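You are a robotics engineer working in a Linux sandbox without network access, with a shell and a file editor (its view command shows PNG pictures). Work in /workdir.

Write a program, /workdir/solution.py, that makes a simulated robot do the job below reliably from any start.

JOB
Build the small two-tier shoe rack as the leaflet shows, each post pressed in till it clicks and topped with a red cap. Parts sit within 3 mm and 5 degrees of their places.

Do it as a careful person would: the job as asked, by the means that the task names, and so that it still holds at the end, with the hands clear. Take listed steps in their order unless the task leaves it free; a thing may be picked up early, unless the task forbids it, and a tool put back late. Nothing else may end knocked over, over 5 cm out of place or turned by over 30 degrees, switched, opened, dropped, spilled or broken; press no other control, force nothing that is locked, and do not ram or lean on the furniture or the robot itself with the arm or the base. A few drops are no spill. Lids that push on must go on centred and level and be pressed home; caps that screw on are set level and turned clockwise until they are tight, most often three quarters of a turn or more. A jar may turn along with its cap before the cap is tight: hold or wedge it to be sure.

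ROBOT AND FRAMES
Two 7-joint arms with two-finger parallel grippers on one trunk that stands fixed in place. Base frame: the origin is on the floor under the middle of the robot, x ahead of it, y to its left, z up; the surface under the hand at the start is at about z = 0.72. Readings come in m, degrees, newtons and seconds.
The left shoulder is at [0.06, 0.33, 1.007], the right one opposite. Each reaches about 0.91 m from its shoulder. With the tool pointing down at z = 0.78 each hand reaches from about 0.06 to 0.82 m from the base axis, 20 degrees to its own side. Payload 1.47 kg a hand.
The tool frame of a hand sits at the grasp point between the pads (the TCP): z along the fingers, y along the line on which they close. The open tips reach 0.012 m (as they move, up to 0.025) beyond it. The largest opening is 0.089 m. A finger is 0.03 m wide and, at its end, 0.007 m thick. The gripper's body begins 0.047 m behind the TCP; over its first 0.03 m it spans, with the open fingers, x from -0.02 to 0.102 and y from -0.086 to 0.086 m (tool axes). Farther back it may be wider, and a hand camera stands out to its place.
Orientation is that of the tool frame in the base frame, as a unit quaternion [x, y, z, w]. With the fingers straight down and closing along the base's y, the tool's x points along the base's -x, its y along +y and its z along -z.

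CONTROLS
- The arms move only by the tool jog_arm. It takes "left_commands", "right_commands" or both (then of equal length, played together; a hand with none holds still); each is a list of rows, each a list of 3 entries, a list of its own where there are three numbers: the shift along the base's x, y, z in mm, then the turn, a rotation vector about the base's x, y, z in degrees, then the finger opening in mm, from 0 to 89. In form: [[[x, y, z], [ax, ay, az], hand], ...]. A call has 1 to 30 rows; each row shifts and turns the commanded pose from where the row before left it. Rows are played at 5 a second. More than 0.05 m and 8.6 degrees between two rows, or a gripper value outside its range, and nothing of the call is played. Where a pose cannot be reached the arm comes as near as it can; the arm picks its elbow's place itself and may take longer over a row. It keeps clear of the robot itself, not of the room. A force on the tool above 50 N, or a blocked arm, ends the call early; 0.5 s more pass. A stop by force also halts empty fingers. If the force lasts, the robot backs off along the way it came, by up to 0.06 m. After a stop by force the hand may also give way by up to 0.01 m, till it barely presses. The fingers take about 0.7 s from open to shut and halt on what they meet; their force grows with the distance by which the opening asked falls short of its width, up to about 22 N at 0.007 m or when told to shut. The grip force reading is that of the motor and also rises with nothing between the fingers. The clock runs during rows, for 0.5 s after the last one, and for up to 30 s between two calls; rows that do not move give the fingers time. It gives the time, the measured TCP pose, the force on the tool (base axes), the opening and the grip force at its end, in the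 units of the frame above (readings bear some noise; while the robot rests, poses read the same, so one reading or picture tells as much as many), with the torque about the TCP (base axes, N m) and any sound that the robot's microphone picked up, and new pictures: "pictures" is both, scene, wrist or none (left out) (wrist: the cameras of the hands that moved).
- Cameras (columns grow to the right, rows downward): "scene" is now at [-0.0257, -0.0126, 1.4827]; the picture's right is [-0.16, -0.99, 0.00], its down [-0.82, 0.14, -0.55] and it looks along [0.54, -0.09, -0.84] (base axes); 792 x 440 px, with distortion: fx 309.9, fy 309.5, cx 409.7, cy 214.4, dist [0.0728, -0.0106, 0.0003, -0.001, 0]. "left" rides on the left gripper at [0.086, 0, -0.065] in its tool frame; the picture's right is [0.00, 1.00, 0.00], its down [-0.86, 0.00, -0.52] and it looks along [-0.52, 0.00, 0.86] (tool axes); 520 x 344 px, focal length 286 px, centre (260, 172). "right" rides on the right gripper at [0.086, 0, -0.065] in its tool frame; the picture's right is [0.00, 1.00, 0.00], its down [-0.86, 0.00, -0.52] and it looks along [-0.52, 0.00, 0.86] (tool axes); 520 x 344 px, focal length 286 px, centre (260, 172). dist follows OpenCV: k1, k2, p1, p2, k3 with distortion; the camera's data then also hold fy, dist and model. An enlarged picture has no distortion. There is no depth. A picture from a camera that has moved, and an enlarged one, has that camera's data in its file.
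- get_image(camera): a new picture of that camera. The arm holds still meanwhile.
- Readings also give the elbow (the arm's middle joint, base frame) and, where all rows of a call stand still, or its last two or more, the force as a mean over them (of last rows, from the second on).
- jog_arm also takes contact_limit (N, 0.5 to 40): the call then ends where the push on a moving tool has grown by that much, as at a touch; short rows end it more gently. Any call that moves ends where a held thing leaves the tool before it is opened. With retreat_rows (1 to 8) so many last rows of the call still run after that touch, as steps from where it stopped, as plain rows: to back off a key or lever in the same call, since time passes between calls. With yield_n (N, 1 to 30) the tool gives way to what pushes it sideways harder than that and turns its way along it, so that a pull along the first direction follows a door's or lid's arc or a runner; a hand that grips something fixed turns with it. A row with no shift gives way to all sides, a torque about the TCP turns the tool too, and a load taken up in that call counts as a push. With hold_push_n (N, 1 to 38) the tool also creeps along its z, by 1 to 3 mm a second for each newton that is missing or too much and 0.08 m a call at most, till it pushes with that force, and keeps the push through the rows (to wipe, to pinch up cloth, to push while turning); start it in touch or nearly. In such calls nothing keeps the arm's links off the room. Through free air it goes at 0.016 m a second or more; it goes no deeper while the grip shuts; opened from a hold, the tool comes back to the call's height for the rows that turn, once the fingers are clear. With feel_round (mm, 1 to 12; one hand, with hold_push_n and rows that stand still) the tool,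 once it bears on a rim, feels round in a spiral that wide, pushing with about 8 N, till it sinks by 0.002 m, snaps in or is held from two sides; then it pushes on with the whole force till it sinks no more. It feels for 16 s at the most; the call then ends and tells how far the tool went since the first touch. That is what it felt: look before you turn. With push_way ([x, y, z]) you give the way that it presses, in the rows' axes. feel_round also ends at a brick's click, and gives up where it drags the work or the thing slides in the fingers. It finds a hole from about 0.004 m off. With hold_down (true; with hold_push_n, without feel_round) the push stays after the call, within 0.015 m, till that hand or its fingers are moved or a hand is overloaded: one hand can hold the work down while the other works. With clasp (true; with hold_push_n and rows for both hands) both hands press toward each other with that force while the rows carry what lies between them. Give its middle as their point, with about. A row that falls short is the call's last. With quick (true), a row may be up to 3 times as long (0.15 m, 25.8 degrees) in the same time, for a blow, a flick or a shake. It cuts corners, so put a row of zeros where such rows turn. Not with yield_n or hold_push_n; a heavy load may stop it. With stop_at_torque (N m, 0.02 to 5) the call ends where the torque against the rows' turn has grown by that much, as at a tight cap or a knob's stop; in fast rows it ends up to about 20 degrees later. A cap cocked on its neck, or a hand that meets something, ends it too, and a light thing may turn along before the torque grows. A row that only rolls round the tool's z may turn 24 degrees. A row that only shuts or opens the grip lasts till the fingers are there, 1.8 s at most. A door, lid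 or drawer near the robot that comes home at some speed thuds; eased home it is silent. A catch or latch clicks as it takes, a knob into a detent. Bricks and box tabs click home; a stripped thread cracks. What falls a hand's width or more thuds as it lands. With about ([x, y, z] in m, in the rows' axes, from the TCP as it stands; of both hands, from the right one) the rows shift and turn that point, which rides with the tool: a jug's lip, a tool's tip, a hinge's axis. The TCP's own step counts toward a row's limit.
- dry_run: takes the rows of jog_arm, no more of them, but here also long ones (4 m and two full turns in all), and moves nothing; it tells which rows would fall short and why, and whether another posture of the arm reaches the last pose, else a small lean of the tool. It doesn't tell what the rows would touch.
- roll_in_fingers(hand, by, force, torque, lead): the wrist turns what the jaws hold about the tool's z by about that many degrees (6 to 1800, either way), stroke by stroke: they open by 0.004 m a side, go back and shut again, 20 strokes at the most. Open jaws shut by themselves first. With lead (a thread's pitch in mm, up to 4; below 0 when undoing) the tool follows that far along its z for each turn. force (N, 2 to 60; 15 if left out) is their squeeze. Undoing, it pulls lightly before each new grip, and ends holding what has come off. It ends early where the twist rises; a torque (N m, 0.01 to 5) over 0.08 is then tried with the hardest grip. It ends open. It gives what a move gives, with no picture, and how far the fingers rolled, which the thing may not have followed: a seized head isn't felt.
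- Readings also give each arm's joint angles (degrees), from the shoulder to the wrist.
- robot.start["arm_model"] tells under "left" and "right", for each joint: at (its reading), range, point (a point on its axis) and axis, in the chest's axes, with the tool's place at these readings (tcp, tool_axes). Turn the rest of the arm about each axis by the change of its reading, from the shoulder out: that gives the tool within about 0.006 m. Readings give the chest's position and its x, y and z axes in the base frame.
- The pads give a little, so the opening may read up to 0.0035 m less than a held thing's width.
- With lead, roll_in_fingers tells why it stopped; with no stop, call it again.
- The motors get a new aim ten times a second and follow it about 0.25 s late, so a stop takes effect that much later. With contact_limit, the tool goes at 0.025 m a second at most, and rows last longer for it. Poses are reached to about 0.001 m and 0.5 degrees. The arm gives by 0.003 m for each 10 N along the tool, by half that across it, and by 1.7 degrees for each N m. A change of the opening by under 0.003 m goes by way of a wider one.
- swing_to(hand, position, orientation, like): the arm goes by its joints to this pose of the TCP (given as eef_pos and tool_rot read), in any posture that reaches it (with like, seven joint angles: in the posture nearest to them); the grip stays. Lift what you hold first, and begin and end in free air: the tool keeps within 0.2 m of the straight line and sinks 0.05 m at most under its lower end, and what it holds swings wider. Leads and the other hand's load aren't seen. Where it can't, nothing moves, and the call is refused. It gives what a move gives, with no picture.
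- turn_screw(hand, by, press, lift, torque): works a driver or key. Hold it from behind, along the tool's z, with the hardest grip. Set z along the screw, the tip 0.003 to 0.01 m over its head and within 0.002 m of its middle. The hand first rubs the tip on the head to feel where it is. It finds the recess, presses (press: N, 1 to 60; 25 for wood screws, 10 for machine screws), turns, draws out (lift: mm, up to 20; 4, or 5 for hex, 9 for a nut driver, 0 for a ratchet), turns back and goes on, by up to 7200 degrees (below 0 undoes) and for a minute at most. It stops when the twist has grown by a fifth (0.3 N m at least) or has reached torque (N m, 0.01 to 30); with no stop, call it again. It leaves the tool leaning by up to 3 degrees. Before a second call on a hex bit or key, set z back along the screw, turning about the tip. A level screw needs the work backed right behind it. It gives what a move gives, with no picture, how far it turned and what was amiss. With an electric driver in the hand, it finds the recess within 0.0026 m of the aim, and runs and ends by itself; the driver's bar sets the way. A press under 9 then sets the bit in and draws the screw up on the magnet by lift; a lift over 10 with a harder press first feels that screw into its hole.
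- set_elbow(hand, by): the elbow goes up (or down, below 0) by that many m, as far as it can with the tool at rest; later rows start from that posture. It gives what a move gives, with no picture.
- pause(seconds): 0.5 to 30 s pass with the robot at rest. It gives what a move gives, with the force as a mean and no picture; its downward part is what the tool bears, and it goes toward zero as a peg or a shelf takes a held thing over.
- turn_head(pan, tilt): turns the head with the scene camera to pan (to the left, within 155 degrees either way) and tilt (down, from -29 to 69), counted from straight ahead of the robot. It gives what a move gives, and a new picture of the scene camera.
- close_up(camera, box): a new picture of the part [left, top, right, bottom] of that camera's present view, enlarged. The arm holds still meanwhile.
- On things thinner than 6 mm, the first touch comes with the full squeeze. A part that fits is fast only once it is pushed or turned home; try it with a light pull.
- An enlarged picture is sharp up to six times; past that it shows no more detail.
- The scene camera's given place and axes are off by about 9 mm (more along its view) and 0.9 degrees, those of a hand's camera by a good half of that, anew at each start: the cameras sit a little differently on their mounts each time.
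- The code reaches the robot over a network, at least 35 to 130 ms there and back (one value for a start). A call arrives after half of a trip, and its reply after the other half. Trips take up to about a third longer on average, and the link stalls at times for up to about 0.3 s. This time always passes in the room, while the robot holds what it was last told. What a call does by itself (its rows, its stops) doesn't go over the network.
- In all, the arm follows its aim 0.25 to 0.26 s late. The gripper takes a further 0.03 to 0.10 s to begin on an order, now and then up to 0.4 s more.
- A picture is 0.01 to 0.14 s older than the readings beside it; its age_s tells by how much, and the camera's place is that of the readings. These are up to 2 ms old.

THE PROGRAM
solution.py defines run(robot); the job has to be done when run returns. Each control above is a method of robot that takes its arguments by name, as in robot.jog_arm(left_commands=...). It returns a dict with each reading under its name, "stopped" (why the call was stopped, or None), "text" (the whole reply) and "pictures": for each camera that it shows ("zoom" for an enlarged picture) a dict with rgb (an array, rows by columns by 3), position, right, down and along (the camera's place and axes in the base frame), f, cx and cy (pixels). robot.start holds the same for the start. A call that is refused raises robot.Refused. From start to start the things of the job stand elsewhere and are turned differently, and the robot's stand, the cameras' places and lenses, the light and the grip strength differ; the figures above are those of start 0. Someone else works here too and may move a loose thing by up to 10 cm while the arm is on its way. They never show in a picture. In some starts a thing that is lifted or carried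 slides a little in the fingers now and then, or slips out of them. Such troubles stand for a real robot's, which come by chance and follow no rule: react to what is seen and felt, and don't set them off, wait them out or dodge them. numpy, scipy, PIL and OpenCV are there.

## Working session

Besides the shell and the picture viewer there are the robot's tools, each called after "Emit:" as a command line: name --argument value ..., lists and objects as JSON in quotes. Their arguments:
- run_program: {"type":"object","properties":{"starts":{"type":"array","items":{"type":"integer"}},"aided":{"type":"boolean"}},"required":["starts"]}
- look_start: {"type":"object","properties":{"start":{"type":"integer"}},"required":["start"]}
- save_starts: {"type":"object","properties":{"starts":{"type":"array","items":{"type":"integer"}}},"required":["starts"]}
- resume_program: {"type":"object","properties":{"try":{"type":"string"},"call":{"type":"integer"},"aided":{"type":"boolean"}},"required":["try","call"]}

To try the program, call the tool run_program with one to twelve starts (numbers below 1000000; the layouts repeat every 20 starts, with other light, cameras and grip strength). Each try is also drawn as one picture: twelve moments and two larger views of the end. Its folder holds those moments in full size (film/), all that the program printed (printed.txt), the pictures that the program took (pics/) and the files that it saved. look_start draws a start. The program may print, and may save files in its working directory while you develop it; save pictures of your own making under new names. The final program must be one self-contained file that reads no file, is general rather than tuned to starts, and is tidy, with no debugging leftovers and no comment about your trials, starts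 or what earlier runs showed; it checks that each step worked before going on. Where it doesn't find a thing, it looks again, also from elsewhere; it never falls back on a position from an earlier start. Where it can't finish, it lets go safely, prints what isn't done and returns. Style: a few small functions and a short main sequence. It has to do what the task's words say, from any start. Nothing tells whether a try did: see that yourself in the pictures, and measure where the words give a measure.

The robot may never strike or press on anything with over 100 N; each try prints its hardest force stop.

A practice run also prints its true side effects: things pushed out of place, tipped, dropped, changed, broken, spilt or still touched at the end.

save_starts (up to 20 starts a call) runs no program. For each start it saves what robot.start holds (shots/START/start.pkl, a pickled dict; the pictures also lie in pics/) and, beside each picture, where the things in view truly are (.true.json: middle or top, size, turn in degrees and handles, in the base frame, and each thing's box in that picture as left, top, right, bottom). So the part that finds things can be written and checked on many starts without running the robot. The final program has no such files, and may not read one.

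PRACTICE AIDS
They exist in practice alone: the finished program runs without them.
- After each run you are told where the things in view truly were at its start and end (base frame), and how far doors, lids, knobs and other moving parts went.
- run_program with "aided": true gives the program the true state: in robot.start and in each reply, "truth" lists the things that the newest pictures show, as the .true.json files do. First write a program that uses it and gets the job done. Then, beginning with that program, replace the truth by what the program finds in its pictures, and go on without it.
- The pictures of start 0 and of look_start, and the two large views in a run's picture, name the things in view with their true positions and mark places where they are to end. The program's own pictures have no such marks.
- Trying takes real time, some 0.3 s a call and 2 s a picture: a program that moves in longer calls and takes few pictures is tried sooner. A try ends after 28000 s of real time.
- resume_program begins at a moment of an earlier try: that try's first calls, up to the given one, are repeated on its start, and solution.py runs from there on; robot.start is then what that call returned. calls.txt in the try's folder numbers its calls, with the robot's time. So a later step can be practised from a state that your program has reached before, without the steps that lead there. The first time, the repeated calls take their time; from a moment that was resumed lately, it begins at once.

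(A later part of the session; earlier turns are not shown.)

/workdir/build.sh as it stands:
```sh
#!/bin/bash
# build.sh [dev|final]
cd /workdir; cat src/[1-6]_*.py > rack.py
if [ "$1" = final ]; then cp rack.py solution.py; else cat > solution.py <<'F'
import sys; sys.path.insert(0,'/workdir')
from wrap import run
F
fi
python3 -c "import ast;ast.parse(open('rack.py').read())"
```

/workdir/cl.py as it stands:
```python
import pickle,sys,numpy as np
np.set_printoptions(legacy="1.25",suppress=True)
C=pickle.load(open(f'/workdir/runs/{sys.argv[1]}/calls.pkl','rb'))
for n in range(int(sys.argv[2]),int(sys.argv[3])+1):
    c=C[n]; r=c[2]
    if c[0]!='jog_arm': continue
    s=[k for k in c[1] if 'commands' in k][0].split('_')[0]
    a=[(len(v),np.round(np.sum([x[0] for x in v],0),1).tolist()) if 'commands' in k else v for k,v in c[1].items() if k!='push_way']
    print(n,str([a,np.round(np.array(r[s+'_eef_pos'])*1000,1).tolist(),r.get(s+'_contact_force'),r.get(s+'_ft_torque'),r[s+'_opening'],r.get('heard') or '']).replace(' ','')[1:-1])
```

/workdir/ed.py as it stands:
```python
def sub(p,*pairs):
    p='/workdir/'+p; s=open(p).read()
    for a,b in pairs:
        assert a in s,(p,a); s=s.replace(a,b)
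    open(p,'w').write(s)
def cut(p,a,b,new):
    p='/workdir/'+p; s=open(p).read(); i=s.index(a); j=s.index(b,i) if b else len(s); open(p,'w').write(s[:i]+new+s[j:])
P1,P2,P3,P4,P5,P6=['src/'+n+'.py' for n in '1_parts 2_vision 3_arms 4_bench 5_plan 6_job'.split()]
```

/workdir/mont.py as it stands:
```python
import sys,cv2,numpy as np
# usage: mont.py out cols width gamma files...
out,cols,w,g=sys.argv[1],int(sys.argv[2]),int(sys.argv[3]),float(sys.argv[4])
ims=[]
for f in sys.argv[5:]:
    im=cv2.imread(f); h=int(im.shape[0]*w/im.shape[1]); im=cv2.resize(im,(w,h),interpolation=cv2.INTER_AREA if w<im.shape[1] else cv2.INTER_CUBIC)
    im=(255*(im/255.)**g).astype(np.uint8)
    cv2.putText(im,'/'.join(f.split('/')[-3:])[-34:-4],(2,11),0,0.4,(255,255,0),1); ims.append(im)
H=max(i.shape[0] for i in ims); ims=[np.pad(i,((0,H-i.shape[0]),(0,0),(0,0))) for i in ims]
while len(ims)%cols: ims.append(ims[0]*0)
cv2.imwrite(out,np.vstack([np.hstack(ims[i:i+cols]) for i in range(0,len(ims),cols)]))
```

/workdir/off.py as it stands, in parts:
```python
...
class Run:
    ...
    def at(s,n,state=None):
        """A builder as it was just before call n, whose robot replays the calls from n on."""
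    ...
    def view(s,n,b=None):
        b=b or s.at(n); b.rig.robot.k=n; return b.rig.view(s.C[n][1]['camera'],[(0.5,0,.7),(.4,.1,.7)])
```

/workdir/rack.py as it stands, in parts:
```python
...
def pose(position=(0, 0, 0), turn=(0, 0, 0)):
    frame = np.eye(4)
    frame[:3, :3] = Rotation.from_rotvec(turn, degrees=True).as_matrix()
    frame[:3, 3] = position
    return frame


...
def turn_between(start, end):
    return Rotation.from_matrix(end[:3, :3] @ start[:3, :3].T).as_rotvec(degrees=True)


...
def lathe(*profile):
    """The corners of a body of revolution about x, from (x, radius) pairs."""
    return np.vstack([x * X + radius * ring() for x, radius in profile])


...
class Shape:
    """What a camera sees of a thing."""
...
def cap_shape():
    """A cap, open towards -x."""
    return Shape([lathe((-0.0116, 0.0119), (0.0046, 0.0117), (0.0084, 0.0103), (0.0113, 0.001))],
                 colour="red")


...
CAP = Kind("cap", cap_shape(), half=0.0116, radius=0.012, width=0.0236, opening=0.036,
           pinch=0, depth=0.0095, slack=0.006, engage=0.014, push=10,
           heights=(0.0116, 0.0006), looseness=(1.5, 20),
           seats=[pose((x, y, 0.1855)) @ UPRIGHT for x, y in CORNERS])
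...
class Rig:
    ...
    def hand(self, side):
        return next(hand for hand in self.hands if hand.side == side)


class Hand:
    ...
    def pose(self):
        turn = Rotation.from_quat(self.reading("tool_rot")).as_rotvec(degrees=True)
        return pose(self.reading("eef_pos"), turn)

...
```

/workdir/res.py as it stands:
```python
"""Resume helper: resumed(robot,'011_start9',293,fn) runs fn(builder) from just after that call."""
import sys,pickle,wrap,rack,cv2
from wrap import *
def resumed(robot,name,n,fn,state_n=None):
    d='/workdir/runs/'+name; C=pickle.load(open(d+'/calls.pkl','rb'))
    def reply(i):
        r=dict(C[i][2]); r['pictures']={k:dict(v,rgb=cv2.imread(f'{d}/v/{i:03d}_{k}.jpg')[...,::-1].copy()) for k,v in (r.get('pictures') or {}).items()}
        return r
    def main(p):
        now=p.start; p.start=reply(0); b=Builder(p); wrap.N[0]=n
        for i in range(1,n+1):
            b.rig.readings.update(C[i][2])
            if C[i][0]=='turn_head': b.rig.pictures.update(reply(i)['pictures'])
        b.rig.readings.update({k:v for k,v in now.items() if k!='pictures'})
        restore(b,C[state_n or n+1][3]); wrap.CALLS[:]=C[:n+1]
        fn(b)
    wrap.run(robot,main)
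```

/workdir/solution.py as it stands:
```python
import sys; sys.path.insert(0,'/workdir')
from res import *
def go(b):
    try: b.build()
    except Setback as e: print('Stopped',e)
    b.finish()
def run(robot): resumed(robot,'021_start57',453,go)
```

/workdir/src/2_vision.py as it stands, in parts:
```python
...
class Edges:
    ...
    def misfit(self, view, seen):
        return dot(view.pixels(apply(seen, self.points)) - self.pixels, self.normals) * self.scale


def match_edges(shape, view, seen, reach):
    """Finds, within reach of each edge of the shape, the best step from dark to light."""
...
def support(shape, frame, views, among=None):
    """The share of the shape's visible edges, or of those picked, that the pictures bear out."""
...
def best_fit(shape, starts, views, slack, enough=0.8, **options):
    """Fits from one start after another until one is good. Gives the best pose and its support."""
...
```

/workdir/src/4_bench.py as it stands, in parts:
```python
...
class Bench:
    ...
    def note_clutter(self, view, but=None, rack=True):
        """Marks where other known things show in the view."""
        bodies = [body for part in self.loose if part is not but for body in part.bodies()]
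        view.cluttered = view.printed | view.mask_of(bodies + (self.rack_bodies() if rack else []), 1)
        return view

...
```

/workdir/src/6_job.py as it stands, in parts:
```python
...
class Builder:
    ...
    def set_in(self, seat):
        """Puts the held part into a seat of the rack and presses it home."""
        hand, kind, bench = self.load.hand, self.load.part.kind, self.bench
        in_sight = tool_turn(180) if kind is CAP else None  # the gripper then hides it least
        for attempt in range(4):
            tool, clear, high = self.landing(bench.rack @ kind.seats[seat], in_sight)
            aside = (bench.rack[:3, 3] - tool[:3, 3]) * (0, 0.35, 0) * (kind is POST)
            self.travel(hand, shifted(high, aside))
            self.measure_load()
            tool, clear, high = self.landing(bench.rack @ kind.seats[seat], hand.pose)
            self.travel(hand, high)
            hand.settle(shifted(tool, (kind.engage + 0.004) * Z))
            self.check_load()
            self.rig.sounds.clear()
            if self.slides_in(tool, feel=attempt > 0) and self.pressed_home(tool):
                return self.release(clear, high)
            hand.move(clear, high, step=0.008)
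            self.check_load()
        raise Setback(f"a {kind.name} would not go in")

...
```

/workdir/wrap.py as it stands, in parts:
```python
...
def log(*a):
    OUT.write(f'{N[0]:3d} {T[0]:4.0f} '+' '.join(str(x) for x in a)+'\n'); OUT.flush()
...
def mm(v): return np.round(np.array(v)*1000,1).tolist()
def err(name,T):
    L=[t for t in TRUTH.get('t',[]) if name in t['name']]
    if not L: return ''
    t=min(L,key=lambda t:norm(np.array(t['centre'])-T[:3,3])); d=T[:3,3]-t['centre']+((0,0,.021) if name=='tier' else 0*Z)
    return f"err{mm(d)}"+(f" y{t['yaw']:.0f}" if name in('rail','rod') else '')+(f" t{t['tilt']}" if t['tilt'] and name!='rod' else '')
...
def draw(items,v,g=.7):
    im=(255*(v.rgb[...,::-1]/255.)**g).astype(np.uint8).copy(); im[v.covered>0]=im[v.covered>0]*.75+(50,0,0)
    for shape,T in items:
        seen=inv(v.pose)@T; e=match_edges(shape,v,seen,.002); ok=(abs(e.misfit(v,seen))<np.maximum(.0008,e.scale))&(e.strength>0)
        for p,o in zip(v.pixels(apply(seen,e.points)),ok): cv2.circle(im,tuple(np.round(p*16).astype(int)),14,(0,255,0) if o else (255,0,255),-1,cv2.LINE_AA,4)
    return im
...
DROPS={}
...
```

```bash
cd /workdir && python3 cl.py 021_start52 570 606 | cut -c1-130; python3 mont.py m.jpg 3 520 0.8 runs/021_start52/dbg_{569,583,597}_held1.jpg; grep -h "held" runs/0{16,18,21}*/log.txt | grep -v "err.* y-\?[0-9]" | awk '{print}' | grep -c . ; grep -h -A3 "PICK cap" runs/0{16,18,21}*/log.txt | grep held | sed 's/ J\[.*//' | awk '{for(i=1;i<=NF;i++) if($i~/^err/){ if($(i-1)>3||$(i-1)<-3) print}}'
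```

```text
570 [(1,[-1.1,0.9,0.3])],[314.6,-120.4,971.9],[0.1,-1.5,-0.1],[0.02,-0.05,-0.01],0.0242,''
571 [(1,[-0.1,0.0,-19.3])],[313.9,-120.6,952.4],[-0.3,1.0,0.3],[-0.05,0.01,0.01],0.0242,''
572 [(1,[0.4,0.2,0.1])],[313.8,-120.6,952.6],[0.7,0.1,-0.1],[0.01,0.0,-0.05],0.0242,''
573 [(1,[0.5,0.2,-0.0])],[314.9,-120.5,952.4],[0.1,0.1,0.3],[0.02,0.0,0.01],0.0242,''
574 [(1,[-0.3,0.1,0.1])],[315.1,-120.4,952.4],[0.6,0.5,0.8],[0.04,0.02,-0.02],0.0242,''
575 [(13,[0.0,0.0,-12.0]),8],[315.1,-120.4,944.8],[-0.6,1.1,-0.3],[-0.02,0.03,-0.03],0.0237,''
576 [(6,[0.0,0.0,0.0]),10],[315.4,-120.5,940.4],[-1.1,2.7,9.5],[0.09,0.0,-0.02],0.0241,''
577 [(6,[0.0,0.0,0.0]),10],[315.5,-120.7,939.9],[-1.3,4.8,11.0],[0.13,0.0,0.05],0.0241,''
578 [(6,[0.0,0.0,0.0]),20],[315.4,-121.6,937.5],[-3.8,7.2,19.2],[0.19,-0.01,0.0],0.0237,''
579 [(5,[-0.9,1.2,34.6])],[314.1,-119.0,961.0],[0.6,0.0,0.2],[0.01,0.01,0.0],0.0237,''
580 [(1,[0.4,-1.4,11.1])],[313.8,-119.7,971.6],[0.1,0.7,-0.5],[0.05,-0.01,0.02],0.0237,''
584 [(1,[-5.0,2.3,0.5])],[309.2,-117.7,971.9],[-0.2,-0.7,-0.7],[0.01,0.0,0.01],0.0237,''
585 [(2,[-0.4,0.3,-21.7])],[309.2,-117.4,951.2],[-0.8,0.2,0.0],[-0.04,0.04,0.02],0.0237,''
586 [(1,[-0.3,-0.0,-0.7])],[307.8,-117.6,950.0],[-0.2,-0.3,1.1],[-0.03,-0.01,-0.03],0.0237,''
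587 [(1,[0.7,0.1,0.1])],[308.8,-117.9,950.3],[0.4,0.3,-0.3],[0.01,-0.01,0.02],0.0237,''
588 [(1,[-0.0,0.3,-0.1])],[308.7,-117.6,949.9],[1.0,0.3,0.4],[0.0,0.03,0.03],0.0237,''
589 [(13,[0.0,0.0,-12.0]),8],[309.2,-117.5,939.4],[-0.1,-0.7,2.3],[0.01,0.01,0.01],0.0237,''
590 [(4,[0.0,0.0,-7.0]),9],[309.1,-117.6,937.8],[0.2,0.8,0.7],[-0.01,-0.05,0.04],0.0237,''
591 [(6,[0.0,0.0,0.0]),10],[309.3,-117.6,937.4],[-2.1,3.2,9.8],[0.08,-0.06,0.03],0.0237,''
592 [(6,[0.0,0.0,0.0]),20],[309.3,-118.6,936.1],[-3.1,6.9,18.7],[0.19,-0.02,0.04],0.0237,''
593 [(6,[-0.5,1.2,36.0])],[308.9,-116.1,961.7],[0.1,-0.8,-0.5],[0.0,0.0,0.05],0.0237,''
594 [(1,[-0.1,-1.3,10.4])],[308.8,-117.3,971.1],[0.3,0.2,-0.4],[0.01,-0.02,0.0],0.0237,''
598 [(1,[-2.6,1.8,1.0])],[306.0,-115.6,972.8],[0.1,0.3,0.1],[-0.03,0.0,0.02],0.0237,''
599 [(2,[0.2,0.1,-23.3])],[306.2,-115.9,949.5],[-0.1,-0.7,0.3],[0.0,0.04,0.01],0.0237,''
600 [(13,[0.0,0.0,-12.0]),8],[306.1,-115.7,938.3],[-0.1,0.2,1.1],[0.0,0.01,0.04],0.0237,''
601 [(4,[0.0,0.0,-7.0]),9],[306.0,-115.7,936.7],[-0.7,0.6,0.0],[-0.01,-0.06,0.0],0.0237,''
602 [(6,[0.0,0.0,0.0]),10],[306.4,-116.1,936.0],[-2.2,4.3,9.5],[0.09,-0.07,0.02],0.0237,''
603 [(6,[0.0,0.0,0.0]),20],[305.9,-116.4,930.9],[-3.2,6.2,17.5],[0.34,-0.02,0.0],0.0237,''
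604 [(1,[0.0,0.0,4.1])],[305.9,-116.3,930.9],[-1.4,3.2,11.1],[0.21,0.02,0.01],0.0237,''
605 [(2,[0.0,0.0,0.0])],[305.7,-116.2,931.0],[-0.1,0.6,0.2],[-0.01,-0.03,0.03],0.0356,''
606 [(3,[0.5,0.7,41.1])],[307.0,-114.4,965.6],[0.3,0.3,-0.2],[-0.01,-0.03,-0.01],0.0356,''
195
497  675   held 0.69 1.00 slid [0.3, -0.2, -0.6] -6.7 err[0.0, 0.6, -0.4] yaw180 tilt-12
512  707   held 0.61 0.96 slid [0.4, 0.2, -0.7] -9.8 err[1.6, -0.4, 1.3] yaw180 tilt-24
495  713   held 0.75 0.97 slid [-0.9, -0.0, 0.2] -11.7 err[-0.4, 0.3, 0.5] yaw180 tilt-24
494  695   held 0.60 0.93 slid [1.1, -0.4, -1.6] -13.2 err[1.3, 0.6, 0.8] t1 yaw180 tilt-23
495  686   held 0.79 1.00 slid [1.2, -0.5, -1.2] -10.0 err[1.0, -0.4, 0.0] yaw180 tilt-24
492  715   held 0.67 1.00 slid [0.1, -0.1, -0.2] -7.0 err[0.8, -0.3, 0.6] yaw180 tilt-12
729 1179   held 0.65 0.94 slid [1.2, -0.6, 0.1] -12.4 err[0.9, -0.3, 0.8] yaw180 tilt-24
```

View /workdir/m.jpg

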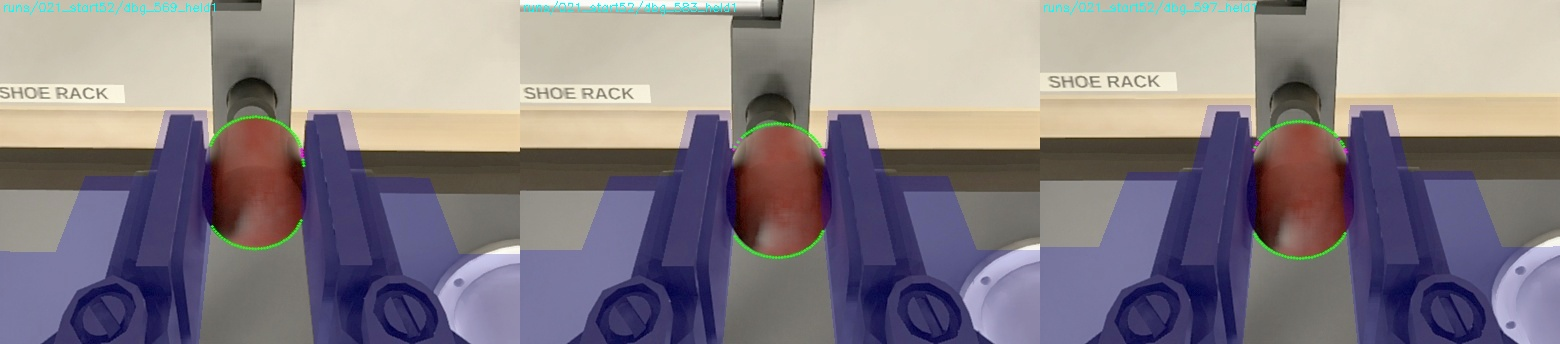

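```bash
cd /workdir && grep -A3 "PICK cap" runs/0{16,18,21}*/log.txt | grep held | grep -E "\] -([7-9]|1[0-9])\.[0-9] err" | awk '{print $1}' | tr '\n' ' '; cat > t16.py <<'E'
from off import *
wrap.OUT=open('/dev/null','w'); ims=[]
for a in sys.argv[1:]:
    name,n=a.split(':'); n=int(n); R=Run(name); b=R.at(n-2); L=b.load; h=L.hand; tool_=h.pose; p=L.part; p.pose=tool_@L.grip
    V=[b.bench.note_clutter(R.view(k,b)) for k in (n-2,n)]; pads=tool_@pose(0.013*Z)
    for slack in (FIRM_GRIP,SLID_GRIP[:4]+(.4,.2),SLID_GRIP):
        T,s=best_fit(CAP.shape,[p.pose],V,slack,axes=pads); print(a,round(s,2),[round(support(CAP.shape,T,[v]),2) for v in V],mm((inv(tool_)@T)[:3,3]-L.grip[:3,3]),turn_between(p.pose,T).round(1),err('cap',T))
        if slack is FIRM_GRIP or slack is SLID_GRIP: f=f'/tmp/h{len(ims)}.jpg'; cv2.imwrite(f,draw([(CAP.shape,T)],V[1])[40:-40,140:-140]); ims.append(f)
os.system('python3 mont.py m.jpg 4 360 1 '+' '.join(ims))
E

```

```text
runs/016_start14/log.txt-512 runs/016_start15/log.txt-495 runs/016_start17/log.txt-494 runs/016_start6/log.txt-495 runs/018_start25/log.txt-492 runs/021_start43/log.txt-729 
```

```bash
cd /workdir && python3 t16.py 016_start14:512 016_start17:494 018_start25:492 021_start52:583
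```

```text
016_start14:512 0.71 [0.61, 0.74] [0.4, 0.2, -0.4] [-0.   0.2 -0. ] err[-207.5, -1.4, 37.0]
016_start14:512 0.71 [0.61, 0.74] [0.5, 0.3, -0.4] [-0.   0.2 -0. ] err[-207.4, -1.6, 37.0]
016_start14:512 0.9 [0.67, 0.96] [0.4, 0.2, -0.7] [0.  9.7 0. ] err[-207.4, -1.4, 37.3]
016_start17:494 0.63 [0.62, 0.63] [1.1, -0.3, -1.0] [0.  0.1 0. ] err[-208.9, 0.5, 38.3]
016_start17:494 0.63 [0.67, 0.62] [1.2, -0.4, -1.1] [ 0.   0.2 -0. ] err[-208.8, 0.6, 38.3]
016_start17:494 0.84 [0.53, 0.91] [1.1, -0.4, -1.6] [ 0.  13.1  0.1] err[-208.7, 0.6, 38.8]
018_start25:492 0.74 [0.67, 0.76] [-0.1, -0.0, -0.0] [ 0.   0.2 -0. ] err[-210.4, -0.4, 37.5]
018_start25:492 0.75 [0.71, 0.76] [-0.1, -0.0, -0.1] [ 0.   0.2 -0. ] err[-210.4, -0.4, 37.5]
018_start25:492 0.92 [0.67, 0.98] [0.1, -0.1, -0.2] [-0.   7.2 -0. ] err[-210.2, -0.3, 37.6]
021_start52:583 0.95 [0.42, 0.94] [-0.2, 0.1, -2.4] [-0.   0.2  0. ] err[-2.2, 1.6, 2.0]
021_start52:583 0.95 [0.42, 0.94] [-0.1, 0.3, -2.5] [-0.   0.2  0. ] err[-2.1, 1.5, 2.0]
021_start52:583 0.91 [0.33, 0.91] [0.3, 0.3, -2.7] [-0.1  7.8 -0. ] err[-1.7, 1.4, 2.3]
```

View /workdir/m.jpg

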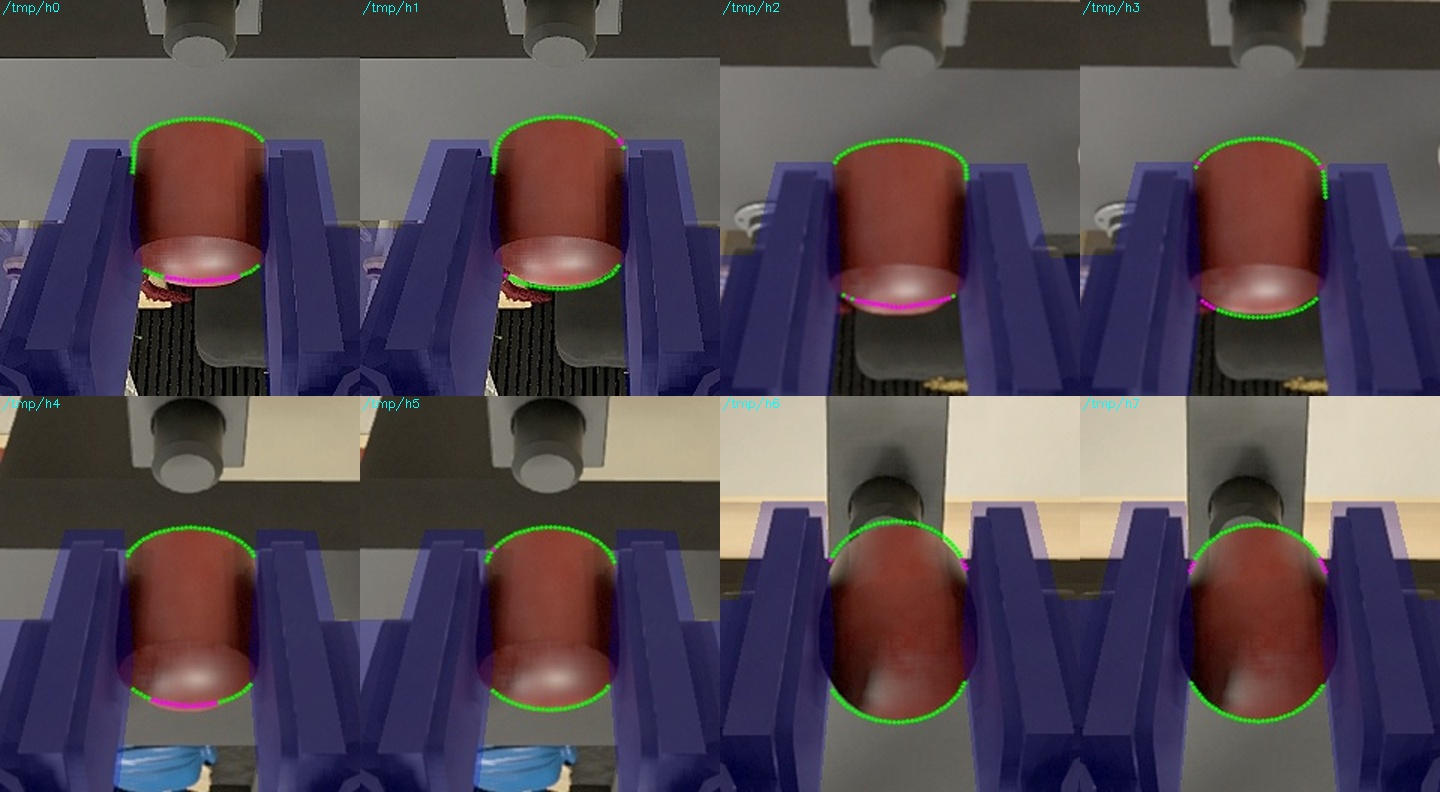

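```bash
cd /workdir && cat > t17.py <<'E'
import os; os.environ['OMP_NUM_THREADS']=os.environ['OPENBLAS_NUM_THREADS']='1'
from off import *
import glob,re
from scipy.optimize import least_squares
wrap.OUT=open('/dev/null','w'); D=[]
for f in sorted(glob.glob('runs/01[68]*/log.txt')+glob.glob('runs/021*/log.txt')):
    L=open(f).read().split('\n'); R=None
    for i,l in enumerate(L):
        if 'PICK cap' in l:
            h=[x for x in L[i+1:i+5] if ' held ' in x]
            if not h or re.search(r' t\d\d',h[0]): continue
            n=int(h[0].split()[0]); R=R or Run(f.split('/')[1]); b=R.at(n-2); Ld=b.load
            if not Ld: continue
            tl=Ld.hand.pose; T=tl@Ld.grip; v=R.view(n,b); pads=tl@pose(0.013*Z)
            T=fit(CAP.shape,T,[v],FIRM_GRIP,axes=pads); D.append((v,T,pads,round(np.degrees(np.arcsin(tl[2,0]))/12)*12))
import collections; print(collections.Counter(d[3] for d in D))
E=[]; 
for t in set(d[3] for d in D): E+=[d for d in D if d[3]==t][:6]
def shape(R,c,h,R2=None): 
    return Shape([lathe((-0.0116,R),*[(c+h*np.sin(a),R*np.cos(a)+1e-4) for a in np.radians([0,25,45,62,78,90])])],colour='red')
def score(S):
    out=collections.defaultdict(list)
    for v,T,pads,t in E:
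        F=fit(S,T,[v],FIRM_GRIP,axes=pads,reaches=(.002,.0012)); seen=inv(v.pose)@F; e=match_edges(S,v,seen,.002); m=e.misfit(v,seen)[e.strength>0]
        out[t].append(np.mean(np.minimum(abs(m),.0012))*1000)
    return {t:round(np.mean(x),2) for t,x in sorted(out.items())}
print('old',score(CAP.shape))
res=[]
for R_,c,h in product((.0118,),(.005,.006,.007,.008),(.003,.004,.005,.006,.007)):
    if not .0105<c+h<.0135: continue
    s=score(shape(R_,c,h)); res.append((round(np.mean(list(s.values())),3),R_,c,h,s))
for r in sorted(res,key=lambda r:r[0])[:5]: print(r)
E
python3 t17.py
```

```text
Counter({0: 44, 12: 10, -12: 7, -24: 6})
old {-24: 0.41, -12: 0.19, 0: 0.11, 12: 0.12}
(0.13, 0.0118, 0.005, 0.007, {-24: 0.17, -12: 0.11, 0: 0.11, 12: 0.13})
(0.13, 0.0118, 0.006, 0.006, {-24: 0.18, -12: 0.11, 0: 0.11, 12: 0.12})
(0.138, 0.0118, 0.006, 0.007, {-24: 0.18, -12: 0.13, 0: 0.13, 12: 0.11})
(0.15, 0.0118, 0.007, 0.005, {-24: 0.2, -12: 0.15, 0: 0.13, 12: 0.12})
(0.17, 0.0118, 0.007, 0.006, {-24: 0.21, -12: 0.17, 0: 0.16, 12: 0.14})
```

```bash
cd /workdir && python3 - <<'E'
from ed import *
sub(P1,("""    return Shape([lathe((-0.0116, 0.0119), (0.0046, 0.0117), (0.0084, 0.0103), (0.0113, 0.001))],
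                 colour="red")""","""    return Shape([lathe((-0.0116, 0.0119), (0.006, 0.0119), (0.0085, 0.0108), (0.0102, 0.0084),
                        (0.0113, 0.0056), (0.012, 0.001))], colour="red")"""))
sub(P6,("""        for attempt in range(4):
""","""        for attempt in range(2 if kind is CAP else 4):  # a cap that catches tilts in the fingers
"""))
E
cat > harness.py <<'E'
import sys,os; sys.path.insert(0,'/workdir')
import wrap,numpy as np
from wrap import run
s=int(os.getcwd().split('start')[-1]); rng=np.random.default_rng(s)
PH=[(2,.6),(2,1.0),(3,.15),(3,.3),(3,.3),(3,.5),(3,.75),(3,1.0)]
for k,n,c in ((('post',5,2),('rail',2,1),('cap',4,1)) if s%2==0 else (('rail',2,1),('rod',5,2),('cap',5,2))):
    wrap.DROPS[k]=[(int(i)+1,PH[rng.integers(len(PH))]) for i in rng.choice(n,c,replace=False)]
E
./build.sh dev; cp harness.py solution.py
```

```text
(no output)
```

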